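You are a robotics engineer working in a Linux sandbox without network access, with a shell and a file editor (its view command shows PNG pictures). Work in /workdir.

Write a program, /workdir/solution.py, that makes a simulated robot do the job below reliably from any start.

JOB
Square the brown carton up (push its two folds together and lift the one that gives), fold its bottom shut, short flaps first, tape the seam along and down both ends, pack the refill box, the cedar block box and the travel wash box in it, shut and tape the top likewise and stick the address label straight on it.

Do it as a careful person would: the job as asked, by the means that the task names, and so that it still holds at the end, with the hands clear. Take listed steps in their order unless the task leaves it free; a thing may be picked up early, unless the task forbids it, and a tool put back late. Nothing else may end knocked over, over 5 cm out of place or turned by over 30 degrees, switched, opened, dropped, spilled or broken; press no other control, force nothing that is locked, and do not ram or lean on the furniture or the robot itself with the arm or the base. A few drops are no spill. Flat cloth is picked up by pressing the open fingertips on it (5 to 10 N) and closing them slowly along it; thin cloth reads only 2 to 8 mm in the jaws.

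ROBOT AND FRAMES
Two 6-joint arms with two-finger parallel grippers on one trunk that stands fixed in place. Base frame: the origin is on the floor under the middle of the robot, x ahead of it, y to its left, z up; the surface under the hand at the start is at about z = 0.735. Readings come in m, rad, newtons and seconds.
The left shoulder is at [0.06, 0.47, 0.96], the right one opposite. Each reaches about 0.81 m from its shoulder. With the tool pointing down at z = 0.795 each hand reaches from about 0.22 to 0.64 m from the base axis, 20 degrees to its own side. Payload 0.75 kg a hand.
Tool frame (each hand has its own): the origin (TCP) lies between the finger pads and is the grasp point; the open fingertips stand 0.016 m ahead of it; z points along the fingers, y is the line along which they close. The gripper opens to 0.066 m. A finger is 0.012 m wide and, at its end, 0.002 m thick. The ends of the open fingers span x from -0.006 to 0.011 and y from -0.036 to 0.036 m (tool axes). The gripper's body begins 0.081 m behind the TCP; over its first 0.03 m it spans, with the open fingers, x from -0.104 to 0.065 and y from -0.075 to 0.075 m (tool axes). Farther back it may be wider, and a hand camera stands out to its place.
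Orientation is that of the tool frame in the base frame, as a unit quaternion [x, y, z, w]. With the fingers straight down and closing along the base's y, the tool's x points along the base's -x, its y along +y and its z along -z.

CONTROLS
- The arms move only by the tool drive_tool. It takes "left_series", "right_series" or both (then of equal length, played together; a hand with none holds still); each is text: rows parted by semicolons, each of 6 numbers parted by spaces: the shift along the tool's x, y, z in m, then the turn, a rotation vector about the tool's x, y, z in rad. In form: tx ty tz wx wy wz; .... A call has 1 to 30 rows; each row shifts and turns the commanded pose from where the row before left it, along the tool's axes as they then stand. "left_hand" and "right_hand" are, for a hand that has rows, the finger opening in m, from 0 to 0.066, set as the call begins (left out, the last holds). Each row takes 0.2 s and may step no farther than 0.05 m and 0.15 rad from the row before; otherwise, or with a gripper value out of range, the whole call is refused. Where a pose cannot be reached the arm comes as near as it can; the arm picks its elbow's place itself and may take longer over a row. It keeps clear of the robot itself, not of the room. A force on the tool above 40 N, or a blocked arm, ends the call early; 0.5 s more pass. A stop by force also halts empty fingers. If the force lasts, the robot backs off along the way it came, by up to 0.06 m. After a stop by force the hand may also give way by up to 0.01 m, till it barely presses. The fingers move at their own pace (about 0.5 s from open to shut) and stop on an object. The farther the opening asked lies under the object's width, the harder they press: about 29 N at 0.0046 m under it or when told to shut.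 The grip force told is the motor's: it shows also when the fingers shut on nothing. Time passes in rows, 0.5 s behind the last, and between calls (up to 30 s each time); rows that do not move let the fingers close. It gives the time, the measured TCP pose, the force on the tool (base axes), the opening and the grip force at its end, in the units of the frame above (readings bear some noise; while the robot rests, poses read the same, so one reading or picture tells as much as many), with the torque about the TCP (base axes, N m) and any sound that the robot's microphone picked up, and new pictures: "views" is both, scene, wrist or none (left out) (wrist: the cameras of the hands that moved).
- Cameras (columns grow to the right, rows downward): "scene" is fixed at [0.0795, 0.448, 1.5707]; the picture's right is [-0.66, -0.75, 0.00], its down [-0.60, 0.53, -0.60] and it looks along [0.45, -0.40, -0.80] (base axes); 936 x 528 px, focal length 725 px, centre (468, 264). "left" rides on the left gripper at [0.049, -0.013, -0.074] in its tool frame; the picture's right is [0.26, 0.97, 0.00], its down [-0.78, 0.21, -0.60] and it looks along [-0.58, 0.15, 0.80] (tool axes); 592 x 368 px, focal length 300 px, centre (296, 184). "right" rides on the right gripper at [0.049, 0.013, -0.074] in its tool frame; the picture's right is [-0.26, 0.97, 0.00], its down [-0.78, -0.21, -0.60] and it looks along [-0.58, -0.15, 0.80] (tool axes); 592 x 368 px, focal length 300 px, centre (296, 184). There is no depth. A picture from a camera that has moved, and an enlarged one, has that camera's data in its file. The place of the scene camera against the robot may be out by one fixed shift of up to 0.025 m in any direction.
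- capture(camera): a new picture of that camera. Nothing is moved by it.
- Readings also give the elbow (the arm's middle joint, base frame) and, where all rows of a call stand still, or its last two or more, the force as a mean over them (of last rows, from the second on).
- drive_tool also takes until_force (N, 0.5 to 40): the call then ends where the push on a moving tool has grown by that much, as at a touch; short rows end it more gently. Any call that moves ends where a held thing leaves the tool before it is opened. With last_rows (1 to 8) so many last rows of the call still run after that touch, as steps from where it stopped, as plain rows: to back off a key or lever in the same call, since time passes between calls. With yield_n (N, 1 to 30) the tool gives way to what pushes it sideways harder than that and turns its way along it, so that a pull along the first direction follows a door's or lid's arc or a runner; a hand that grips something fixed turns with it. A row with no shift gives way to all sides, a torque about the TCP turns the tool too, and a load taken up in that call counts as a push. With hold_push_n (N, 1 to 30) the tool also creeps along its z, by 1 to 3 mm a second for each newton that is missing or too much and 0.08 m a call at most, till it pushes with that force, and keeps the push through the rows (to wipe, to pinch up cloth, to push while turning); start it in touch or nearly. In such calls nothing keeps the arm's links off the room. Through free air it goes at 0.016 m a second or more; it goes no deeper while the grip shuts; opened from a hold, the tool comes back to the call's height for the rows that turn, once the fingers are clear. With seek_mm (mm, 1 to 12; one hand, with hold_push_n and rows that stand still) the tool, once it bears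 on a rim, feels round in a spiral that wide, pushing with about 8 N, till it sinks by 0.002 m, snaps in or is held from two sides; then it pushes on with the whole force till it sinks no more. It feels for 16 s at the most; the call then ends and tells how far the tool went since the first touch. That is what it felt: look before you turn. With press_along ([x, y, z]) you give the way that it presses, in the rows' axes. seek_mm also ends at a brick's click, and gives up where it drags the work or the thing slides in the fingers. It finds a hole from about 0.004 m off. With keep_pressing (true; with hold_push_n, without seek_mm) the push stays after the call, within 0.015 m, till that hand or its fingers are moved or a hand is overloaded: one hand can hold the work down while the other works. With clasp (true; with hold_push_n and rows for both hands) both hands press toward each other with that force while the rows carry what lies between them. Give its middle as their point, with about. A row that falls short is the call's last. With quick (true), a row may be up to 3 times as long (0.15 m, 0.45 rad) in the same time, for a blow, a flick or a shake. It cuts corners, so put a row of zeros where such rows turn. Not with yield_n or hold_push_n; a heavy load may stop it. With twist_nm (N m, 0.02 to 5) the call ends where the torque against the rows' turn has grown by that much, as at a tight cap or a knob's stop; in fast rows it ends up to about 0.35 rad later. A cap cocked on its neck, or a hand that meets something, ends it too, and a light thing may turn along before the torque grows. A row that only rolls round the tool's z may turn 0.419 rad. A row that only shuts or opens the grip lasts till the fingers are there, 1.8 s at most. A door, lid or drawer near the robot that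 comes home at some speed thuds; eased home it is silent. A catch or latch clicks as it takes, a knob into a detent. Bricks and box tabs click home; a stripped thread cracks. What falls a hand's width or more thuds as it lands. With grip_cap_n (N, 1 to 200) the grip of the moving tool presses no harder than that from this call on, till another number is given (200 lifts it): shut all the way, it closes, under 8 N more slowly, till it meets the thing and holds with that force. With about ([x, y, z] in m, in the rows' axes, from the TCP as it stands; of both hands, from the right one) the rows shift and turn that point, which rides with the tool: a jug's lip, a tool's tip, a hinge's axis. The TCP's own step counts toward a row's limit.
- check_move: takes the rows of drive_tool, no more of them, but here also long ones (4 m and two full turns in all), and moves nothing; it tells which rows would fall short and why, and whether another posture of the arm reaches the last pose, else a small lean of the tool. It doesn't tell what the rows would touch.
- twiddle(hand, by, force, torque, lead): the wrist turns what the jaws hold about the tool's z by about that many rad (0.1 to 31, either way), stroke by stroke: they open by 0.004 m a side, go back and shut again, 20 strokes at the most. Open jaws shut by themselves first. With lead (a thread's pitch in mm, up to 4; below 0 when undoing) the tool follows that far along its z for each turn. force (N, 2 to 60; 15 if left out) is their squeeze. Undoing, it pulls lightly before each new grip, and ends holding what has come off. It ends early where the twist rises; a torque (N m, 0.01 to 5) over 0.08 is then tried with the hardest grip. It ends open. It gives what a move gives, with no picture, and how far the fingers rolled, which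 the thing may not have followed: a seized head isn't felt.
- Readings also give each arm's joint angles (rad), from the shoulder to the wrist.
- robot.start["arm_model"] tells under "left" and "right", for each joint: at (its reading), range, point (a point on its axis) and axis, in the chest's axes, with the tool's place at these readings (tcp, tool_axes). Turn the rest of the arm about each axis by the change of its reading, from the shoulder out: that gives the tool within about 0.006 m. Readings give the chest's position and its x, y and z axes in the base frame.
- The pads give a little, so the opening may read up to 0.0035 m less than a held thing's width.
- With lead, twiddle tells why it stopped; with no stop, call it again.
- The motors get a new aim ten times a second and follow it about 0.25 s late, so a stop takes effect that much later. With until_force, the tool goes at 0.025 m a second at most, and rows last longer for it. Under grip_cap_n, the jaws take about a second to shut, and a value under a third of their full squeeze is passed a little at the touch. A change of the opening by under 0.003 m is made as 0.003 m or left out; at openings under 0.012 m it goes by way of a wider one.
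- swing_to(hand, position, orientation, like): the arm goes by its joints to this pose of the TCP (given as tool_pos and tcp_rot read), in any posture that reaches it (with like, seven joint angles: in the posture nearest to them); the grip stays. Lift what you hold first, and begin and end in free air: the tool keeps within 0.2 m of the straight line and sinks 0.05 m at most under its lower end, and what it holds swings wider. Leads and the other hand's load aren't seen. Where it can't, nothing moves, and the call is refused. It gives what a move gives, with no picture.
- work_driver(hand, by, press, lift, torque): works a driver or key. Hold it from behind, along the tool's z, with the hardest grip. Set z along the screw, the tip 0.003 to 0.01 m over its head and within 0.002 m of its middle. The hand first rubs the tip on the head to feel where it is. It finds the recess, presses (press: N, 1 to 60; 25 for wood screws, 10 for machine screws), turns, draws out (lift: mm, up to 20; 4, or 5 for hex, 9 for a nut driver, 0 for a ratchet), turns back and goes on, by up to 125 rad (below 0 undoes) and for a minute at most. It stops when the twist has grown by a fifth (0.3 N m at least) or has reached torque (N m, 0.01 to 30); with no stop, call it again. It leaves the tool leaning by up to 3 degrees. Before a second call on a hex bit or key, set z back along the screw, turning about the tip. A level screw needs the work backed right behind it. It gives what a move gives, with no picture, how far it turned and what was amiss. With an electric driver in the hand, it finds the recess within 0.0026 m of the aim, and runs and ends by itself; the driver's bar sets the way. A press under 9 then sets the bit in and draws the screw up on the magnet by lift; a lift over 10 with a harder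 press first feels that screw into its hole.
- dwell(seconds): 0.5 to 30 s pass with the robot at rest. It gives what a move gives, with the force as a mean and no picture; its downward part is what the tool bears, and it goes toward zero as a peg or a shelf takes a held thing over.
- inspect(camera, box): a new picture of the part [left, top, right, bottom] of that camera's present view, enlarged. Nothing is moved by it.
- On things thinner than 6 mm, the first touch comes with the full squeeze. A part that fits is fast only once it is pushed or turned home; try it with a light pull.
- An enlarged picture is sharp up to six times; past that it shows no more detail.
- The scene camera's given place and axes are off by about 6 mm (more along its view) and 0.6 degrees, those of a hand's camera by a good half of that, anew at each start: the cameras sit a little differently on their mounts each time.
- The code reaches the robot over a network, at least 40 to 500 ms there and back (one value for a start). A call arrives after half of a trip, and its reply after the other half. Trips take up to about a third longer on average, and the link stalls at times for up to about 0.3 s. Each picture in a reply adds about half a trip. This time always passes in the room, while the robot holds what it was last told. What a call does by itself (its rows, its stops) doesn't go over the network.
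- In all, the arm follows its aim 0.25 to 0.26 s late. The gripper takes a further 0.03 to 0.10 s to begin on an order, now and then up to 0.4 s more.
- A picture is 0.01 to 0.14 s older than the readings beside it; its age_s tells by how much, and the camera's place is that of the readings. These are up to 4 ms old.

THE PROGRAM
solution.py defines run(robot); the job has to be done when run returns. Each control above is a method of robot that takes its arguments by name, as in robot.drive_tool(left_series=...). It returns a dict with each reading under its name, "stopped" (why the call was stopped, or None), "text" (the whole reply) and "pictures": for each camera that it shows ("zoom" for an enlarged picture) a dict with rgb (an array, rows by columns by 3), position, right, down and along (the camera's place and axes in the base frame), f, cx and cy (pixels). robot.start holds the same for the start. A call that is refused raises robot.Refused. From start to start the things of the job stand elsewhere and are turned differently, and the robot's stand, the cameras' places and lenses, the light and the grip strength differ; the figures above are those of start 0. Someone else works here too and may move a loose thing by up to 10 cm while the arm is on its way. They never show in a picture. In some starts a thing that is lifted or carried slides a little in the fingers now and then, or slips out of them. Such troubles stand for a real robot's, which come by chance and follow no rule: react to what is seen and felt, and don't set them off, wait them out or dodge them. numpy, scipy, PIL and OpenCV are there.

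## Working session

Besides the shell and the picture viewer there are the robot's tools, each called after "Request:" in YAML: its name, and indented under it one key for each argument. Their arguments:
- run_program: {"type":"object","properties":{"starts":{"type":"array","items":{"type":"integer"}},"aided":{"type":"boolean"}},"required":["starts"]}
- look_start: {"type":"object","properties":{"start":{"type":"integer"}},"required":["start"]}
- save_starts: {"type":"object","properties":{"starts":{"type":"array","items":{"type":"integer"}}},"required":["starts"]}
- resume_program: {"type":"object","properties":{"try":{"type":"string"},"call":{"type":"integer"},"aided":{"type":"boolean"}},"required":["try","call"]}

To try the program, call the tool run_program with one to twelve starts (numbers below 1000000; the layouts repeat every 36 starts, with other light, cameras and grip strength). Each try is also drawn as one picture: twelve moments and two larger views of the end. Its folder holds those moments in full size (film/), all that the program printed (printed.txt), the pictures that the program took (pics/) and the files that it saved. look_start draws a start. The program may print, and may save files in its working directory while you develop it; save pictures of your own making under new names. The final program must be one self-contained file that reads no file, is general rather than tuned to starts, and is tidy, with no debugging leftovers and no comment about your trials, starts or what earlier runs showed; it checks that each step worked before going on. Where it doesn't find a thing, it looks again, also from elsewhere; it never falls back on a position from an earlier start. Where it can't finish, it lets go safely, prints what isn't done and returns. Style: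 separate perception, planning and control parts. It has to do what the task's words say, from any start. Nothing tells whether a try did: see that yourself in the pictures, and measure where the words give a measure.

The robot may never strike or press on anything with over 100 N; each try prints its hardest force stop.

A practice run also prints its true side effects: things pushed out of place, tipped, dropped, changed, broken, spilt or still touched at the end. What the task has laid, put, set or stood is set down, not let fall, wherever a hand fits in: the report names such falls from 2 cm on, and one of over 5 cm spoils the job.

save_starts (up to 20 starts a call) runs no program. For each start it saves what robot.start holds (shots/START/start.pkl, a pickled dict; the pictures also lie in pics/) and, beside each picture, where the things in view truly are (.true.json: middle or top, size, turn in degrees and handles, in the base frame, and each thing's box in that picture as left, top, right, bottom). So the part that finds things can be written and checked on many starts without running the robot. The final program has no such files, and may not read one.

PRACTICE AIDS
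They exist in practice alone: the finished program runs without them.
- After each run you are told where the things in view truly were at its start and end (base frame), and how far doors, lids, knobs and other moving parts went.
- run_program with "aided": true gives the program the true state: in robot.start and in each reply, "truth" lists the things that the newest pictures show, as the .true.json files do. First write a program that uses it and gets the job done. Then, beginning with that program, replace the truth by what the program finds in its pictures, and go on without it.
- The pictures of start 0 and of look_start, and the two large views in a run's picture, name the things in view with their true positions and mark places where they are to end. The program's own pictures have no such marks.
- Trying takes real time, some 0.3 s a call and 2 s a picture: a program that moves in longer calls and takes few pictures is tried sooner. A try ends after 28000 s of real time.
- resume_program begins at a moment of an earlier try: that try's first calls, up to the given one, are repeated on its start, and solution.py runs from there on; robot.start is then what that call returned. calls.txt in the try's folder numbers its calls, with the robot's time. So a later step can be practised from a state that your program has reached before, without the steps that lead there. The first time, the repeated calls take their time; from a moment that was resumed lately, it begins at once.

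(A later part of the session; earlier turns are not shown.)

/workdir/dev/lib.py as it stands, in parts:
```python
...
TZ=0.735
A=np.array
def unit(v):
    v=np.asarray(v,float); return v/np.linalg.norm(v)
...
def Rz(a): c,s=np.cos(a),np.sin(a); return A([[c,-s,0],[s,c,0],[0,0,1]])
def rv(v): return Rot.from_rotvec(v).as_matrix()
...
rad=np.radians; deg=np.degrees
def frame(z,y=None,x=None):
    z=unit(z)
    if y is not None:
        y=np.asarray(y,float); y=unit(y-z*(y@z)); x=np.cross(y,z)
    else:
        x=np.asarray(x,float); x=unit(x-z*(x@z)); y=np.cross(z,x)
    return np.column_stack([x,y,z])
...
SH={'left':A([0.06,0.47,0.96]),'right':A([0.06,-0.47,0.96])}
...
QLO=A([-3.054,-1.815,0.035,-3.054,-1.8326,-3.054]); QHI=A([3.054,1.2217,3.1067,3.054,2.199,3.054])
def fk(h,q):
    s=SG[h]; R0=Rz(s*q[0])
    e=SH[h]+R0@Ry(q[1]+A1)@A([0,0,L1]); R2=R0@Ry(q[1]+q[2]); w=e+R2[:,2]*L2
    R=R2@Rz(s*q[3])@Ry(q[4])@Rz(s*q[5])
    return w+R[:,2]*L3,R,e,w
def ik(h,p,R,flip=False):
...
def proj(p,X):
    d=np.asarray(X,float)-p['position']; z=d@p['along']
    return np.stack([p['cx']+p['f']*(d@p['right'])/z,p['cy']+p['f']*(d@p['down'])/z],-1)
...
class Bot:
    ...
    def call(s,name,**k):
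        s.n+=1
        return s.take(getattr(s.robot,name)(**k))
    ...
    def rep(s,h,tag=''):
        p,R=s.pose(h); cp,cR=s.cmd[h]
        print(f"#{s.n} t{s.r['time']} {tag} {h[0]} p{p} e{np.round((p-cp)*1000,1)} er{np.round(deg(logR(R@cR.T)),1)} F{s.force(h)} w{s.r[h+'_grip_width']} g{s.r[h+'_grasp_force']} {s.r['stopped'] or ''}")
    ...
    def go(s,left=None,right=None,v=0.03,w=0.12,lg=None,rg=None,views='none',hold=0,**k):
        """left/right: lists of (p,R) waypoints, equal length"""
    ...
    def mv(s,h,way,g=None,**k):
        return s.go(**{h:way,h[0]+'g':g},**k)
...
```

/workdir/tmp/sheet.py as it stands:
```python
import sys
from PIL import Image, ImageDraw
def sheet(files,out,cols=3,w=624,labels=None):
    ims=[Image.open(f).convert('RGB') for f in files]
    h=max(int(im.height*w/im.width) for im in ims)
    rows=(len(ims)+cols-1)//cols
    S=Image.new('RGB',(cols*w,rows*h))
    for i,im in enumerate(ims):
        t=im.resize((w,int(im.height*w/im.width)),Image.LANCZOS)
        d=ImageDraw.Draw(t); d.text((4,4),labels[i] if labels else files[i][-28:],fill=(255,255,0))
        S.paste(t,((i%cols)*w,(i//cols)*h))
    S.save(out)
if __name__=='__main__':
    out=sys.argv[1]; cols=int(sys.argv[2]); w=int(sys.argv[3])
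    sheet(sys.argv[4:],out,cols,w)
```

Request:
run_program:
  starts: [12]
  aided: true

```text
start 12: the program ran to its end; ended at 48 s after 32 calls; force stops 0; side effects: none; picture: runs/006_start12/film.png
truly, at the start (base frame, m): brown carton middle [0.385, 0.07, 0.737], turned -90.0 degrees; refill box middle [0.483, 0.286, 0.755], turned -103.0 degrees; brown carton inside top [0.325, 0.07, 0.813], turned -90.0 degrees; cedar block box middle [0.595, 0.218, 0.75], turned 50.0 degrees; travel wash box middle [0.579, 0.007, 0.752], turned -69.0 degrees; address label middle [0.515, -0.325, 0.81], turned -90.0 degrees; brown carton back wall middle [0.385, -0.08, 0.746], turned to 178.0 degrees (shut 90.0, open 0.0); brown carton back bottom flap middle [0.281, -0.08, 0.746], turned to 0.0 degrees (shut 90.0, open 0.0); brown carton back top flap middle [0.489, -0.08, 0.746], turned to 0.0 degrees (shut 90.0, open 0.0); brown carton front bottom flap middle [0.281, 0.07, 0.737], turned to 0.0 degrees (shut 90.0, open 0.0); brown carton left wall middle [0.385, 0.105, 0.743], turned to 2.0 degrees (shut 90.0, open 0.0); brown carton left bottom flap middle [0.285, 0.105, 0.743], turned to 0.0 degrees (shut 90.0, open 0.0); brown carton front top flap middle [0.489, 0.07, 0.737], turned to 0.0 degrees (shut 90.0, open 0.0); brown carton left top flap middle [0.485, 0.105, 0.743], turned to 0.0 degrees (shut 90.0, open 0.0); label feeder middle [0.541, -0.325, 0.772], turned -90.0 degrees; red tape gun middle [0.333, -0.366, 0.764], turned -70.0 degrees
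truly, at the end (base frame, m): brown carton middle [0.385, 0.07, 0.737], turned -90.0 degrees; refill box middle [0.483, 0.286, 0.755], turned -103.0 degrees; brown carton inside top [0.325, 0.07, 0.813], turned -90.0 degrees; cedar block box middle [0.595, 0.218, 0.75], turned 50.0 degrees; travel wash box middle [0.579, 0.007, 0.752], turned -69.0 degrees; address label middle [0.515, -0.325, 0.81], turned -90.0 degrees; brown carton back wall middle [0.385, -0.08, 0.746], turned to 178.0 degrees (shut 90.0, open 0.0); brown carton back bottom flap middle [0.281, -0.08, 0.746], turned to 0.0 degrees (shut 90.0, open 0.0); brown carton back top flap middle [0.489, -0.08, 0.746], turned to 0.0 degrees (shut 90.0, open 0.0); brown carton front bottom flap middle [0.281, 0.07, 0.737], turned to 0.0 degrees (shut 90.0, open 0.0); brown carton left wall middle [0.385, 0.105, 0.743], turned to 2.0 degrees (shut 90.0, open 0.0); brown carton left bottom flap middle [0.285, 0.105, 0.743], turned to 0.0 degrees (shut 90.0, open 0.0); brown carton front top flap middle [0.489, 0.07, 0.737], turned to 0.0 degrees (shut 90.0, open 0.0); brown carton left top flap middle [0.485, 0.105, 0.743], turned to 0.0 degrees (shut 90.0, open 0.0); label feeder middle [0.541, -0.325, 0.772], turned -90.0 degrees; red tape gun middle [0.333, -0.366, 0.764], turned -70.0 degrees
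truly, parts that move: brown carton back wall turns from 90 (shut) to 0 (open) degrees: 178 at the start, 178 to 178 on the way, 178 at the end; brown carton back bottom flap turns from 90 (shut) to 0 (open) degrees: 0 at the start, 0 to 0 on the way, 0 at the end; brown carton back top flap turns from 90 (shut) to 0 (open) degrees: 0 at the start, 0 to 0 on the way, 0 at the end; brown carton front bottom flap turns from 90 (shut) to 0 (open) degrees: 0 at the start, 0 to 0 on the way, 0 at the end; brown carton left wall turns from 90 (shut) to 0 (open) degrees: 2 at the start, 2 to 2 on the way, 2 at the end; brown carton left bottom flap turns from 90 (shut) to 0 (open) degrees: 0 at the start, 0 to 0 on the way, 0 at the end; brown carton front top flap turns from 90 (shut) to 0 (open) degrees: 0 at the start, 0 to 0 on the way, 0 at the end; brown carton left top flap turns from 90 (shut) to 0 (open) degrees: 0 at the start, 0 to 0 on the way, 0 at the end
 0.4968 0.7846] e[ 5.4 -3.2  4.6] er[-0.5 -0.7 -0.3] F[ 0.7 -0.1  1.4] w0.0 g24.5 
STOP stopped in row 10 (left hand): the force on the tool changed by as much as was asked; the commanded pose now lies on the row's line, as far along as the tool got
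#19 t25.0  l p[0.3353 0.4969 0.7511] e[0. 0. 0.] er[0. 0. 0.] F[ 1.7 -0.9  2. ] w0.0 g23.7 stopped in row 10 (left hand): the force on the tool changed by as much as was asked; the commanded pose now lies on the row's line, as far along as the tool got
time: 25.0
left_tool_pos: [0.3353, 0.4969, 0.7511]
left_tcp_rot: [0.002, 1.0, -0.004, 0.005]
left_wrist_force: [1.7, -0.9, 2.0]
left_ft_torque: [0.05, -0.05, -0.01]
left_grip_width: 0.0
left_grasp_for
#20 t26.4  l p[0.3353 0.4969 0.7511] e[0. 0. 0.] er[0. 0. 0.] F[2.7 0.4 1.4] w0.0 g24.4 
#21 t27.9  l p[0.3353 0.4969 0.7511] e[0. 0. 0.] er[-0.  -0.1  0. ] F[ 1.9 -1.6  1.2] w0.0 g23.8 
#22 t29.4 -0.002 l p[0.3354 0.497  0.751 ] e[0.1 0.1 1.9] er[-0.  -0.1  0. ] F[-0.3  0.7  7.4] w0.0 g23.5 
#23 t30.8 -0.004 l p[0.3354 0.4971 0.7509] e[0.1 0.2 3.8] er[-0.  -0.2  0. ] F[-2.6 -1.  15.4] w0.0 g23.9 
#24 t32.3 -0.006 l p[0.3354 0.4971 0.7508] e[0.1 0.2 5.7] er[-0.  -0.3  0. ] F[-3.9 -1.4 19.5] w0.0 g24.7 
#25 t33.7 -0.01 l p[0.3354 0.4974 0.7505] e[0.1 0.5 9.4] er[-0.  -0.3  0. ] F[-9.2 -1.  35.4] w0.0 g24.4 
#26 t35.2 0 l p[0.3352 0.4969 0.751 ] e[-0.1  0.  -0.1] er[-0.  -0.3  0. ] F[ 1.9 -0.7  3.4] w0.0 g23.8 
#27 t36.6 0.005 l p[0.3326 0.4966 0.7532] e[-2.7 -0.3 -2.9] er[-0.1  0.3 -0. ] F[ 1.6  0.3 -3.6] w0.0 g24.1 
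#28 t38.1 0.01 l p[0.3326 0.4966 0.7576] e[-2.7 -0.3 -3.5] er[-0.1  0.5 -0. ] F[ 1.3 -0.6 -2.8] w0.0 g23.9 
#29 t39.5 0.03 l p[0.3321 0.4966 0.7782] e[-3.2 -0.3 -2.9] er[-0.1  0.3 -0.1] F[ 3.2  0.6 -2.9] w0.0 g24.5 
#30 t41.4 0.1 l p[0.3282 0.496  0.8456] e[-7.1 -0.9 -5.5] er[-0.2  1.  -0.1] F[-0.2  0.4 -3.4] w0.0 g24.5 
#31 t44.8  l p[0.6433 0.5037 0.922 ] e[-106.7    3.7  -28. ] er[-0.1  0.1 -0.1] F[-4.4  0.7 -0.1] w0.0 g23.7 
time: 44.8
left_tool_pos: [0.6433, 0.5037, 0.922]
left_tcp_rot: [0.003, 1.0, -0.005, 0.004]
left_wrist_force: [-4.4, 0.7, -0.1]
left_ft_torque: [-0.05, -0.07, -0.08]
left_grip_width: 0.0
left_grasp_force: 23.7
left_joint angles: [-0.061, 1.063, 0.0, 0.278, 0.01, 1.796, -0.065]
left_elbow: [0.3508, 0.4879, 1.0542]
left hand out of reach, approached as far as the arm can: row 12 (row 12: the arm is 
#32 t47.9  l p[0.3446 0.499  0.9233] e[-105.4   -1.   -26.7] er[-0.1  0.5 -0. ] F[ 3.  -0.3  0.7] w0.0 g23.5 
real 30.010268926620483
```

```bash
cd /workdir && cat $(ls -d runs/* | tail -1)/printed.txt
```

```text
[0.0008 0.     0.0004] [ 0.0035 -0.0763 -0.0126] [ 0.0005 -0.0016  0.0037  0.0005 -0.0009  0.0007]
[ 0.      0.0001 -0.0004] [-0.0465  0.0965 -0.0458] [ 0.0004 -0.0018  0.0016 -0.0009 -0.0014 -0.0005]
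#1 t0.9  l p[0.4587 0.3272 1.0019] e[-0.7  0.2  0.2] er[0.  0.2 0. ] F[-1.5  0.5 -1.3] w0.066 g0.0 
#2 t2.0  l p[0.4588 0.3271 1.002 ] e[-0.6  0.1  0.3] er[0.  0.2 0. ] F[-1.7  0.8 -0.6] w0.066 g0.1 
#3 t3.0  l p[0.4589 0.3271 1.002 ] e[-0.5  0.1  0.3] er[0.  0.2 0. ] F[-1.7  0.9  0.2] w0.066 g0.1 
time: 3.0
left_tool_pos: [0.4589, 0.3271, 1.002]
left_tcp_rot: [0.001, 1.0, 0.004, -0.011]
left_wrist_force: [-1.7, 0.9, 0.2]
left_mean force: [-1.74, 0.46, -0.71]
left_ft_torque: [-0.03, 0.0, 0.02]
left_grip_width: 0.066
left_grasp_force: 0.1
left_joint angles: [0.344, 0.244, 0.0, 1.443, -0.002, 1. dict_keys(['stopped', 'text', 'time', 'left_tool_pos', 'left_tcp_rot', 'left_wrist_force', 'left_mean force', 'left_ft_torque', 'left_grip_width', 'left_grasp_force', 'left_joint angles', 'left_elbow', 'right_tool_pos', 'right_tcp_rot', 'right_wrist_force', 'right_mean force', 'right_ft_torque', 'right_grip_width', 'right_grasp_force', 'right_joint angles', 'right_elbow', "left joints allow a turn about the tool's z of", 'chest position', 'chest axes', 'truth', 'pictures'])
#4 t4.3 [0, 0, -0.05] l p[0.461  0.3263 0.9579] e[ 1.6 -0.7  6.2] er[-0.1 -0.5 -0. ] F[ 0.6 -0.8  2. ] w0.066 g0.1 
#5 t5.5 [0.05, 0, -0.05] l p[0.5071 0.3256 0.9531] e[-2.3 -1.4  1.4] er[0.  0.2 0.1] F[-6.5  1.2 -1.6] w0.066 g0.0 
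#6 t6.8 [0.05, 0.05, -0.05] l p[0.5111 0.3758 0.9462] e[ 1.7 -1.2 -5.5] er[0.  1.  0.3] F[ 6.4 -0.7  0.8] w0.066 g0.0 
#7 t8.0 [0.05, 0.05, 0] l p[0.5087 0.3763 0.9917] e[ -0.7  -0.7 -10. ] er[0.1 1.5 0.2] F[ 1.4 -0.2 -1.3] w0.066 g0.1 
#8 t9.5 [0, 0, 0] l p[0.4612 0.3286 0.9972] e[ 1.8  1.6 -4.5] er[ 0.1  0.3 -0.2] F[ 5.4 -2.8  1.4] w0.066 g0.0 
#9 t10.5 [0.002, 0, 0] l p[0.4604 0.329  0.9974] e[-1.   2.  -4.3] er[0.1 0.5 0. ] F[-1.4  0.2 -1.9] w0.066 g0.0 
#10 t11.6 [0.004, 0, 0] l p[0.4613 0.3285 0.9987] e[-2.1  1.5 -3. ] er[ 0.1  0.3 -0.1] F[-2.8  1.8 -2.7] w0.066 g0.1 
#11 t12.7 [0.006, 0, 0] l p[0.4628 0.3279 1.002 ] e[-2.6  0.9  0.3] er[-0.   0.  -0.1] F[-4.5  1.8 -1. ] w0.066 g0.1 
#12 t13.7 [0.008, 0, 0] l p[0.4654 0.3271 1.0021] e[-2.   0.1  0.4] er[0. 0. 0.] F[-5.3  2.7 -0.7] w0.066 g0.1 
#13 t14.8 [0.008, 0, 0.002] l p[0.4654 0.3271 1.0036] e[-2.   0.1 -0.1] er[0. 0. 0.] F[-5.1  1.2 -2.6] w0.066 g0.0 
#14 t15.8 [0.008, 0, 0.004] l p[0.4654 0.3271 1.0051] e[-2.   0.1 -0.6] er[0. 0. 0.] F[-4.9  1.6 -1.8] w0.066 g0.0 
#15 t16.9 [0.008, 0, 0.006] l p[0.4654 0.3271 1.0068] e[-2.   0.1 -0.9] er[0. 0. 0.] F[-4.8  2.3 -2. ] w0.066 g0.0 
#16 t17.9 [0, 0, 0] l p[0.4626 0.3282 0.9971] e[ 3.2  1.2 -4.6] er[0.1 0.5 0. ] F[ 6.3 -1.6  0.7] w0.066 g0.0 
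real 11.142839193344116
#17 t20.4  l p[0.3335 0.4966 0.9004] e[ 3.5 -3.4  0.4] er[-0.2  0.2 -0.1] F[ 3.7 -0.4 -0.4] w0.0 g24.0 
#18 t22.0  l p[0.3354 0.4968 0.7846] e[ 5.4 -3.2  4.6] er[-0.5 -0.7 -0.3] F[ 0.7 -0.1  1.4] w0.0 g24.5 
STOP stopped in row 10 (left hand): the force on the tool changed by as much as was asked; the commanded pose now lies on the row's line, as far along as the tool got
#19 t25.0  l p[0.3353 0.4969 0.7511] e[0. 0. 0.] er[0. 0. 0.] F[ 1.7 -0.9  2. ] w0.0 g23.7 stopped in row 10 (left hand): the force on the tool changed by as much as was asked; the commanded pose now lies on the row's line, as far along as the tool got
time: 25.0
left_tool_pos: [0.3353, 0.4969, 0.7511]
left_tcp_rot: [0.002, 1.0, -0.004, 0.005]
left_wrist_force: [1.7, -0.9, 2.0]
left_ft_torque: [0.05, -0.05, -0.01]
left_grip_width: 0.0
left_grasp_for
#20 t26.4  l p[0.3353 0.4969 0.7511] e[0. 0. 0.] er[0. 0. 0.] F[2.7 0.4 1.4] w0.0 g24.4 
#21 t27.9  l p[0.3353 0.4969 0.7511] e[0. 0. 0.] er[-0.  -0.1  0. ] F[ 1.9 -1.6  1.2] w0.0 g23.8 
#22 t29.4 -0.002 l p[0.3354 0.497  0.751 ] e[0.1 0.1 1.9] er[-0.  -0.1  0. ] F[-0.3  0.7  7.4] w0.0 g23.5 
#23 t30.8 -0.004 l p[0.3354 0.4971 0.7509] e[0.1 0.2 3.8] er[-0.  -0.2  0. ] F[-2.6 -1.  15.4] w0.0 g23.9 
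#24 t32.3 -0.006 l p[0.3354 0.4971 0.7508] e[0.1 0.2 5.7] er[-0.  -0.3  0. ] F[-3.9 -1.4 19.5] w0.0 g24.7 
#25 t33.7 -0.01 l p[0.3354 0.4974 0.7505] e[0.1 0.5 9.4] er[-0.  -0.3  0. ] F[-9.2 -1.  35.4] w0.0 g24.4 
#26 t35.2 0 l p[0.3352 0.4969 0.751 ] e[-0.1  0.  -0.1] er[-0.  -0.3  0. ] F[ 1.9 -0.7  3.4] w0.0 g23.8 
#27 t36.6 0.005 l p[0.3326 0.4966 0.7532] e[-2.7 -0.3 -2.9] er[-0.1  0.3 -0. ] F[ 1.6  0.3 -3.6] w0.0 g24.1 
#28 t38.1 0.01 l p[0.3326 0.4966 0.7576] e[-2.7 -0.3 -3.5] er[-0.1  0.5 -0. ] F[ 1.3 -0.6 -2.8] w0.0 g23.9 
#29 t39.5 0.03 l p[0.3321 0.4966 0.7782] e[-3.2 -0.3 -2.9] er[-0.1  0.3 -0.1] F[ 3.2  0.6 -2.9] w0.0 g24.5 
#30 t41.4 0.1 l p[0.3282 0.496  0.8456] e[-7.1 -0.9 -5.5] er[-0.2  1.  -0.1] F[-0.2  0.4 -3.4] w0.0 g24.5 
#31 t44.8  l p[0.6433 0.5037 0.922 ] e[-106.7    3.7  -28. ] er[-0.1  0.1 -0.1] F[-4.4  0.7 -0.1] w0.0 g23.7 
time: 44.8
left_tool_pos: [0.6433, 0.5037, 0.922]
left_tcp_rot: [0.003, 1.0, -0.005, 0.004]
left_wrist_force: [-4.4, 0.7, -0.1]
left_ft_torque: [-0.05, -0.07, -0.08]
left_grip_width: 0.0
left_grasp_force: 23.7
left_joint angles: [-0.061, 1.063, 0.0, 0.278, 0.01, 1.796, -0.065]
left_elbow: [0.3508, 0.4879, 1.0542]
left hand out of reach, approached as far as the arm can: row 12 (row 12: the arm is 
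#32 t47.9  l p[0.3446 0.499  0.9233] e[-105.4   -1.   -26.7] er[-0.1  0.5 -0. ] F[ 3.  -0.3  0.7] w0.0 g23.5 
real 30.010268926620483
```

```bash
cd /workdir
cat >> dev/lib.py <<'E'
import builtins
_log=open('log.txt','w') if 'runs' in __import__('os').getcwd() else None
def print(*a,**k):
    builtins.print(*a,**k,file=_log,flush=True)
def cstate(b,tag=''):
    now=b.r['time']; o=[]
    for n,t in b.truth.items():
        if t['at']!=now: continue
        if n=='c': o.append(f"C{t['centre']} y{t['yaw']} t{t['tilt']}")
        elif n.startswith('c ') and 'now' in t: o.append(''.join(w[0] for w in n.split()[1:])+f"={t['now']:.0f}")
    print(f'  #{b.n}',tag,' '.join(sorted(o)))
def snap(b,tag=''):
    r=b.call('capture',camera='scene'); b.scene=r['pictures']['scene']; cstate(b,tag); return r
Z=A([0,0,1.]); X=A([1.,0,0]); Y=A([0,1.,0])
E
cat > solution.py <<'E'
import sys; sys.path.insert(0,'/workdir/dev')
from lib import *
def run(robot):
    b=Bot(robot)
    c=A([0.435,0.12,TZ]); ex=-Y
    def tool(inw,th): return frame(inw*np.sin(rad(th))-Z*np.cos(rad(th)),x=-inw)
    def at(tip,R): return (tip-R[:,2]*0.016,R)
    lf=c-0.11*ex; rf=c+0.26*ex
    RL=tool(ex,25); RR=tool(-ex,25)
    b.go(left=at(lf-0.03*ex+0.12*Z,RL),right=at(rf+0.025*ex+0.12*Z,RR))
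    b.go(left=at(lf-0.03*ex+0.02*Z,RL),right=at(rf+0.025*ex+0.02*Z,RR))
    for h,f,R,o in (('left',lf,RL,-0.03),('right',rf,RR,0.025)):
        b.mv(h,at(f+o*ex-0.01*Z,R),until_force=4,v=0.004); b.rep(h,'table')
        p,R=b.cmd[h]; b.mv(h,(p+0.002*Z,R)); b.rep(h)
    snap(b)
    p,R=b.cmd['left']; b.mv('left',(p+0.024*ex,R),v=0.004); b.rep('left')
    p,R=b.cmd['right']; b.mv('right',(p-0.04*ex,R),v=0.003,until_force=6); b.rep('right'); b.rep('left')
    snap(b)
    p0,R=b.cmd['right']
    for a0,a1 in ((0,6),(6,15),(15,30),(30,45)):
        way=[(p0+0.15*(np.cos(rad(a))-1)*ex+0.15*np.sin(rad(a))*Z-0.002*ex,R) for a in np.arange(a0+3,a1+1,3)]
        b.mv('right',way); b.rep('right',str(a1)); b.rep('left'); snap(b)
E
```

```text
(no output)
```

Request:
run_program:
  starts: [26]
  aided: true

```text
start 26: the program ran to its end; ended at 23 s after 18 calls; force stops 0; side effects: none; picture: runs/007_start26/film.png
truly, at the start (base frame, m): brown carton middle [0.435, 0.12, 0.737], turned -90.0 degrees; refill box middle [0.344, 0.383, 0.755], turned -164.0 degrees; brown carton inside top [0.375, 0.12, 0.813], turned -90.0 degrees; cedar block box middle [0.652, 0.31, 0.75], turned 152.0 degrees; travel wash box middle [0.649, 0.154, 0.752], turned -96.0 degrees; address label middle [0.565, -0.275, 0.81], turned -90.0 degrees; brown carton back bottom flap middle [0.331, -0.03, 0.746], turned to 0.0 degrees (shut 90.0, open 0.0); brown carton back wall middle [0.435, -0.03, 0.746], turned to 178.0 degrees (shut 90.0, open 0.0); brown carton front bottom flap middle [0.331, 0.12, 0.737], turned to 0.0 degrees (shut 90.0, open 0.0); brown carton left bottom flap middle [0.335, 0.155, 0.743], turned to 0.0 degrees (shut 90.0, open 0.0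); brown carton back top flap middle [0.539, -0.03, 0.746], turned to 0.0 degrees (shut 90.0, open 0.0); brown carton left wall middle [0.435, 0.155, 0.743], turned to 2.0 degrees (shut 90.0, open 0.0); red tape gun middle [0.383, -0.316, 0.764], turned -70.0 degrees; brown carton left top flap middle [0.535, 0.155, 0.743], turned to 0.0 degrees (shut 90.0, open 0.0); brown carton front top flap middle [0.539, 0.12, 0.737], turned to 0.0 degrees (shut 90.0, open 0.0); label feeder middle [0.591, -0.275, 0.772], turned -90.0 degrees
truly, at the end (base frame, m): brown carton middle [0.436, 0.122, 0.737], turned -91.0 degrees; refill box middle [0.344, 0.383, 0.755], turned -164.0 degrees; brown carton inside top [0.376, 0.123, 0.813], turned -91.0 degrees; cedar block box middle [0.652, 0.31, 0.75], turned 152.0 degrees; travel wash box middle [0.649, 0.154, 0.752], turned -96.0 degrees; address label middle [0.565, -0.275, 0.81], turned -90.0 degrees; brown carton left wall middle [0.436, 0.157, 0.743], turned to 2.0 degrees (shut 90.0, open 0.0); brown carton back wall middle [0.434, -0.028, 0.746], turned to 178.0 degrees (shut 90.0, open 0.0); brown carton left bottom flap middle [0.336, 0.158, 0.743], turned to 0.0 degrees (shut 90.0, open 0.0); brown carton left top flap middle [0.536, 0.156, 0.743], turned to 0.0 degrees (shut 90.0, open 0.0); brown carton front bottom flap middle [0.332, 0.123, 0.737], turned to 0.0 degrees (shut 90.0, open 0.0); brown carton front top flap middle [0.54, 0.121, 0.737], turned to 0.0 degrees (shut 90.0, open 0.0); brown carton back bottom flap middle [0.331, -0.027, 0.746], turned to 0.0 degrees (shut 90.0, open 0.0); brown carton back top flap middle [0.538, -0.029, 0.746], turned to 0.0 degrees (shut 90.0, open 0.0); label feeder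 middle [0.591, -0.275, 0.772], turned -90.0 degrees; red tape gun middle [0.383, -0.316, 0.764], turned -70.0 degrees
truly, parts that move: brown carton back bottom flap turns from 90 (shut) to 0 (open) degrees: 0 at the start, 0 to 0 on the way, 0 at the end; brown carton back wall turns from 90 (shut) to 0 (open) degrees: 178 at the start, 178 to 178 on the way, 178 at the end; brown carton front bottom flap turns from 90 (shut) to 0 (open) degrees: 0 at the start, 0 to 0 on the way, 0 at the end; brown carton left bottom flap turns from 90 (shut) to 0 (open) degrees: 0 at the start, 0 to 0 on the way, 0 at the end; brown carton back top flap turns from 90 (shut) to 0 (open) degrees: 0 at the start, 0 to 0 on the way, 0 at the end; brown carton left wall turns from 90 (shut) to 0 (open) degrees: 2 at the start, 2 to 2 on the way, 2 at the end; brown carton left top flap turns from 90 (shut) to 0 (open) degrees: 0 at the start, 0 to 0 on the way, 0 at the end; brown carton front top flap turns from 90 (shut) to 0 (open) degrees: 0 at the start, 0 to 0 on the way, 0 at the end
```

```bash
cd /workdir && cat > last.sh <<'E'
#!/bin/bash
# prints log of the newest run, builds tmp/s1.png from its scene pictures
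d=$(ls -d runs/* | tail -1); echo $d; cut -c1-${W:-190} $d/log.txt | sed 's/stopped in row.*//'
f=$(ls $d/pics/*_${CAM:-scene}.png | grep -v 000_)
[ -n "$f" ] && python3 tmp/sheet.py tmp/s1.png ${1:-3} ${2:-624} $f
E
chmod +x last.sh; ./last.sh
```

```text
runs/007_start26
STOP 
#3 t7.1 table l p[0.4393 0.2676 0.7541] e[0. 0. 0.] er[0. 0. 0.] F[ 2.6 -1.  -0.4] w0.0658 g0.0 
#4 t8.0  l p[0.4386 0.2683 0.7544] e[-0.7  0.7 -1.7] er[0.2 0.3 0. ] F[ 3.1 -0.5 -1.2] w0.066 g0.0 
STOP 
#5 t10.2 table r p[ 0.4346 -0.1663  0.7557] e[0. 0. 0.] er[0. 0. 0.] F[0.3 0.5 0.5] w0.0658 g0.0 
#6 t11.1  r p[ 0.4341 -0.1668  0.7556] e[-0.5 -0.5 -2.1] er[-0.2  0.1  0.2] F[-0.5 -0.8 -0.6] w0.0658 g0.1 
  #7  C[0.435, 0.12, 0.737] y-90.0 t0 bbf=0 btf=0 bw=178 fbf=0 ftf=0 lbf=0 ltf=0 lw=2
#8 t13.3  l p[0.4373 0.248  0.7549] e[-2.   4.4 -1.2] er[ 0.3  0.7 -0.1] F[-3.9  2.6  1.4] w0.066 g0.1 
STOP 
#9 t15.8  r p[ 0.4356 -0.1465  0.7604] e[0. 0. 0.] er[0. 0. 0.] F[-0.9  0.7  0. ] w0.066 g0.1 
#9 t15.8  l p[0.4377 0.2478 0.7549] e[-1.6  4.2 -1.2] er[ 0.2  0.7 -0.1] F[-0.5  0.7 -0.4] w0.066 g0.1 
  #10  C[0.436, 0.122, 0.737] y-91.0 t0 bbf=0 btf=0 bw=178 fbf=0 ftf=0 lbf=0 ltf=0 lw=2
#11 t17.2 6 r p[ 0.433  -0.1482  0.765 ] e[ -2.6  -4.5 -11.1] er[-0.6  0.9 -0.1] F[ 1.3  0.5 -3.3] w0.066 g0.0 
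#11 t17.2  l p[0.4377 0.2477 0.7549] e[-1.6  4.1 -1.2] er[ 0.2  0.7 -0.1] F[-0.6  0.3  0. ] w0.066 g0.1 
  #12  C[0.436, 0.122, 0.737] y-91.0 t0 bbf=0 btf=0 bw=178 fbf=0 ftf=0 lbf=0 ltf=0 lw=2
#13 t18.7 15 r p[ 0.4318 -0.1464  0.7854] e[ -3.8  -7.  -13.8] er[-0.8  1.2 -0.2] F[-0.5  0.2 -3.1] w0.066 g0.0 
#13 t18.7  l p[0.4377 0.2477 0.7549] e[-1.6  4.1 -1.2] er[ 0.2  0.7 -0.1] F[-0.7 -0.3 -1.1] w0.066 g0.1 
  #14  C[0.436, 0.122, 0.737] y-91.0 t0 bbf=0 btf=0 bw=178 fbf=0 ftf=0 lbf=0 ltf=0 lw=2
#15 t20.6 30 r p[ 0.4319 -0.1313  0.8209] e[ -3.7  -6.9 -14.5] er[-0.9  1.3 -0.1] F[-0.5  0.  -2.5] w0.066 g0.0 
#15 t20.6  l p[0.4377 0.2477 0.7549] e[-1.6  4.1 -1.2] er[ 0.2  0.7 -0.1] F[-0.2  0.5  0.1] w0.066 g0.1 
  #16  C[0.436, 0.122, 0.737] y-91.0 t0 bbf=0 btf=0 bw=178 fbf=0 ftf=0 lbf=0 ltf=0 lw=2
#17 t22.6 45 r p[ 0.4329 -0.1078  0.8505] e[ -2.7  -7.2 -16. ] er[-1.1  1.3 -0.2] F[ 0.  -0.4 -3. ] w0.066 g0.0 
#17 t22.6  l p[0.4377 0.2476 0.755 ] e[-1.6  4.  -1.1] er[ 0.2  0.7 -0.1] F[-0.8  0.2  0.3] w0.066 g0.1 
  #18  C[0.436, 0.122, 0.737] y-91.0 t0 bbf=0 btf=0 bw=178 fbf=0 ftf=0 lbf=0 ltf=0 lw=2
```

View /workdir/tmp/s1.png

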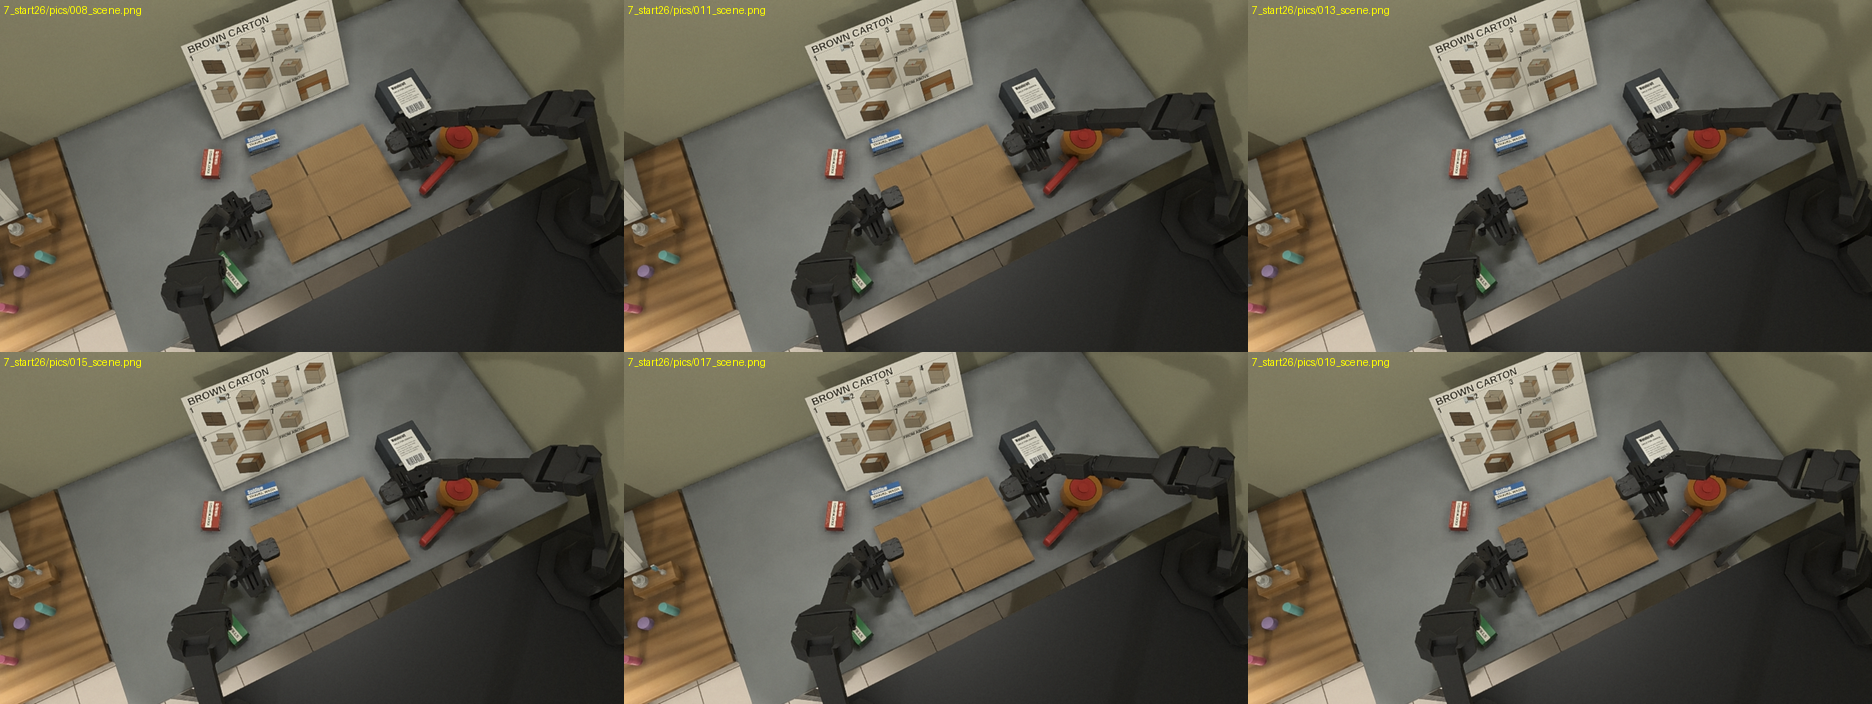

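```bash
cd /workdir && cat > tmp/camerr.py <<'E'
import sys; sys.path.insert(0,'dev')
from lib import *
from scipy.optimize import least_squares
import itertools
for i in range(36):
    s=pickle.load(open(f'shots/{i}/start.pkl','rb'))
    out=f'{i:2d}'
    for c in ['left','scene']:
        p=s['pictures'][c]; Hh,Ww=p['rgb'].shape[:2]
        obs=[]
        for t in json.load(open(f'shots/{i}/pics/000_{c}.true.json'))['things']:
            if t['name'] in ('refill box','cedar block box','travel wash box','address label'):
                b=t['box']
                if min(b[:2])<2 or b[2]>Ww-2 or b[3]>Hh-2: continue
                P=A(t['centre'])+(A(list(itertools.product([-.5,.5],repeat=3)))*t['size'])@Rz(rad(t['yaw'])).T
                uv=proj(p,P); bb=np.r_[uv.min(0),uv.max(0)]
                if abs((bb[2]-bb[0])-(b[2]-b[0]))<8 and abs((bb[3]-bb[1])-(b[3]-b[1]))<8: obs.append((P,A(b)))
        if len(obs)<2: out+=' |'+' '*40; continue
        def res(x):
            R=rv(x[:3]); q=dict(p,right=R@p['right'],down=R@p['down'],along=R@p['along'],position=p['position']+x[3:])
            r=[]
            for P,b in obs:
                uv=proj(q,P); r+=list(np.r_[uv.min(0),uv.max(0)]-b)
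            return np.r_[r,x[3:]/0.01,x[:3]/(0.05 if c=='left' else 0.01)]
        x=least_squares(res,np.zeros(6)).x
        out+=f' |{c} n{len(obs)} r{np.round(deg(x[:3]),1)} t{np.round(x[3:]*1000)}'
    print(out)
E
python3 tmp/camerr.py
cat > solution.py <<'E'
import sys; sys.path.insert(0,'/workdir/dev')
from lib import *
def run(robot):
    b=Bot(robot); rng=np.random.default_rng(1); data=[]
    for k in range(14):
        tg={}
        for h,s in (('left',1),('right',-1)):
            while True:
                p=A([rng.uniform(0.28,0.5),s*rng.uniform(0.15,0.35),rng.uniform(0.92,1.05)])
                d=p-SH[h]; d[2]=0; d=unit(d)
                R=Rz(rng.uniform(-.6,.6))@frame(d*np.tan(rng.uniform(-0.1,1.0))-Z,x=-d)@Rz(rng.uniform(-.7,.7))
                q=ik(h,p,R)
                if q is not None and (q>QLO+.2).all() and (q<QHI-.2).all() and q[4]>0.4 and q[2]>0.5: break
            tg[h]=(p,R)
        for j in range(4):
            if j: 
                tg={h:fk(h,ik(h,*tg[h])+rng.choice([-1,1],6)*0.05)[:2] for h in H}
            r=b.go(**tg,hold=2)
            if 'reach' in r['text'] or 'short' in r['text']: print(r['text'])
            data.append(dict(cmd=dict(b.cmd),r={k:v for k,v in r.items() if k not in('pictures','text')}))
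    pickle.dump(data,open('id.pkl','wb'))
E
```

```text
Traceback (most recent call last):
  File "/workdir/tmp/camerr.py", line 13, in <module>
    b=t['box']
      ~^^^^^^^
KeyError: 'box'
```

Request:
run_program:
  starts: [26,3]

```text
start 26: the program ran to its end; ended at 103 s after 56 calls; force stops 0; side effects: none; picture: runs/008_start26/film.png
truly, at the start (base frame, m): brown carton middle [0.435, 0.12, 0.737], turned -90.0 degrees; refill box middle [0.344, 0.383, 0.755], turned -164.0 degrees; brown carton inside top [0.375, 0.12, 0.813], turned -90.0 degrees; cedar block box middle [0.652, 0.31, 0.75], turned 152.0 degrees; travel wash box middle [0.649, 0.154, 0.752], turned -96.0 degrees; address label middle [0.565, -0.275, 0.81], turned -90.0 degrees; brown carton back bottom flap middle [0.331, -0.03, 0.746], turned to 0.0 degrees (shut 90.0, open 0.0); brown carton back wall middle [0.435, -0.03, 0.746], turned to 178.0 degrees (shut 90.0, open 0.0); brown carton front bottom flap middle [0.331, 0.12, 0.737], turned to 0.0 degrees (shut 90.0, open 0.0); brown carton left bottom flap middle [0.335, 0.155, 0.743], turned to 0.0 degrees (shut 90.0, open 0.0); brown carton back top flap middle [0.539, -0.03, 0.746], turned to 0.0 degrees (shut 90.0, open 0.0); brown carton left wall middle [0.435, 0.155, 0.743], turned to 2.0 degrees (shut 90.0, open 0.0); red tape gun middle [0.383, -0.316, 0.764], turned -70.0 degrees; brown carton left top flap middle [0.535, 0.155, 0.743], turned to 0.0 degrees (shut 90.0, open 0.0); brown carton front top flap middle [0.539, 0.12, 0.737], turned to 0.0 degrees (shut 90.0, open 0.0); label feeder middle [0.591, -0.275, 0.772], turned -90.0 degrees
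truly, at the end (base frame, m): brown carton middle [0.435, 0.12, 0.737], turned -90.0 degrees; refill box middle [0.344, 0.383, 0.755], turned -164.0 degrees; brown carton inside top [0.375, 0.12, 0.813], turned -90.0 degrees; cedar block box middle [0.652, 0.31, 0.75], turned 152.0 degrees; travel wash box middle [0.649, 0.154, 0.752], turned -96.0 degrees; address label middle [0.565, -0.275, 0.81], turned -90.0 degrees; brown carton right wall middle [0.435, -0.065, 0.739], turned to 2.0 degrees (shut 90.0, open 0.0); brown carton back wall middle [0.435, -0.03, 0.746], turned to 178.0 degrees (shut 90.0, open 0.0); red tape gun middle [0.383, -0.316, 0.764], turned -70.0 degrees; brown carton back bottom flap middle [0.331, -0.03, 0.746], turned to 0.0 degrees (shut 90.0, open 0.0); brown carton left wall middle [0.435, 0.155, 0.743], turned to 2.0 degrees (shut 90.0, open 0.0); label feeder middle [0.591, -0.275, 0.772], turned -90.0 degrees; brown carton left bottom flap middle [0.335, 0.155, 0.743], turned to 0.0 degrees (shut 90.0, open 0.0); brown carton back top flap middle [0.539, -0.03, 0.746], turned to 0.0 degrees (shut 90.0, open 0.0); brown carton left top flap middle [0.535, 0.155, 0.743], turned to 0.0 degrees (shut 90.0, open 0.0); brown carton front bottom flap middle [0.331, 0.12, 0.737], turned to 0.0 degrees (shut 90.0, open 0.0)
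truly, parts that move: brown carton back bottom flap turns from 90 (shut) to 0 (open) degrees: 0 at the start, 0 to 0 on the way, 0 at the end; brown carton back wall turns from 90 (shut) to 0 (open) degrees: 178 at the start, 178 to 178 on the way, 178 at the end; brown carton front bottom flap turns from 90 (shut) to 0 (open) degrees: 0 at the start, 0 to 0 on the way, 0 at the end; brown carton left bottom flap turns from 90 (shut) to 0 (open) degrees: 0 at the start, 0 to 0 on the way, 0 at the end; brown carton back top flap turns from 90 (shut) to 0 (open) degrees: 0 at the start, 0 to 0 on the way, 0 at the end; brown carton left wall turns from 90 (shut) to 0 (open) degrees: 2 at the start, 2 to 2 on the way, 2 at the end; brown carton left top flap turns from 90 (shut) to 0 (open) degrees: 0 at the start, 0 to 0 on the way, 0 at the end; brown carton front top flap turns from 90 (shut) to 0 (open) degrees: 0 at the start, 0 to 0 on the way, 0 at the end

start 3: the program ran to its end; ended at 106 s after 56 calls; force stops 0; side effects: none; picture: runs/008_start3/film.png
truly, at the start (base frame, m): brown carton middle [0.467, -0.033, 0.737], turned -88.0 degrees; refill box middle [0.303, 0.239, 0.755], turned 87.0 degrees; brown carton inside top [0.407, -0.036, 0.813], turned -88.0 degrees; cedar block box middle [0.451, 0.149, 0.75], turned -60.0 degrees; travel wash box middle [0.451, 0.295, 0.752], turned 74.0 degrees; address label middle [0.555, -0.4, 0.81], turned -96.0 degrees; brown carton back bottom flap middle [0.369, -0.187, 0.746], turned to 0.0 degrees (shut 90.0, open 0.0); brown carton front bottom flap middle [0.363, -0.037, 0.737], turned to 0.0 degrees (shut 90.0, open 0.0); brown carton left bottom flap middle [0.366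, -0.002, 0.743], turned to 0.0 degrees (shut 90.0, open 0.0); brown carton back wall middle [0.473, -0.183, 0.746], turned to 178.0 degrees (shut 90.0, open 0.0); brown carton left wall middle [0.466, 0.002, 0.743], turned to 2.0 degrees (shut 90.0, open 0.0); brown carton back top flap middle [0.576, -0.179, 0.746], turned to 0.0 degrees (shut 90.0, open 0.0); brown carton front top flap middle [0.571, -0.03, 0.737], turned to 0.0 degrees (shut 90.0, open 0.0); brown carton left top flap middle [0.565, 0.005, 0.743], turned to 0.0 degrees (shut 90.0, open 0.0)
truly, at the end (base frame, m): brown carton middle [0.467, -0.033, 0.737], turned -88.0 degrees; refill box middle [0.303, 0.239, 0.755], turned 87.0 degrees; brown carton inside top [0.407, -0.036, 0.813], turned -88.0 degrees; cedar block box middle [0.451, 0.149, 0.75], turned -60.0 degrees; travel wash box middle [0.451, 0.295, 0.752], turned 74.0 degrees; address label middle [0.555, -0.4, 0.81], turned -96.0 degrees; brown carton back bottom flap middle [0.369, -0.187, 0.746], turned to 0.0 degrees (shut 90.0, open 0.0); brown carton back wall middle [0.473, -0.183, 0.746], turned to 178.0 degrees (shut 90.0, open 0.0); brown carton front bottom flap middle [0.363, -0.037, 0.737], turned to 0.0 degrees (shut 90.0, open 0.0); brown carton back top flap middle [0.576, -0.179, 0.746], turned to 0.0 degrees (shut 90.0, open 0.0); brown carton left bottom flap middle [0.366, -0.002, 0.743], turned to 0.0 degrees (shut 90.0, open 0.0); brown carton left wall middle [0.466, 0.002, 0.743], turned to 2.0 degrees (shut 90.0, open 0.0); brown carton front top flap middle [0.571, -0.03, 0.737], turned to 0.0 degrees (shut 90.0, open 0.0); brown carton left top flap middle [0.565, 0.005, 0.743], turned to 0.0 degrees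 (shut 90.0, open 0.0); label feeder middle [0.581, -0.402, 0.772], turned -96.0 degrees; red tape gun middle [0.386, -0.456, 0.764], turned -72.0 degrees
truly, parts that move: brown carton back bottom flap turns from 90 (shut) to 0 (open) degrees: 0 at the start, 0 to 0 on the way, 0 at the end; brown carton front bottom flap turns from 90 (shut) to 0 (open) degrees: 0 at the start, 0 to 0 on the way, 0 at the end; brown carton left bottom flap turns from 90 (shut) to 0 (open) degrees: 0 at the start, 0 to 0 on the way, 0 at the end; brown carton back wall turns from 90 (shut) to 0 (open) degrees: 178 at the start, 178 to 178 on the way, 178 at the end; brown carton left wall turns from 90 (shut) to 0 (open) degrees: 2 at the start, 2 to 2 on the way, 2 at the end; brown carton back top flap turns from 90 (shut) to 0 (open) degrees: 0 at the start, 0 to 0 on the way, 0 at the end; brown carton front top flap turns from 90 (shut) to 0 (open) degrees: 0 at the start, 0 to 0 on the way, 0 at the end; brown carton left top flap turns from 90 (shut) to 0 (open) degrees: 0 at the start, 0 to 0 on the way, 0 at the end
```

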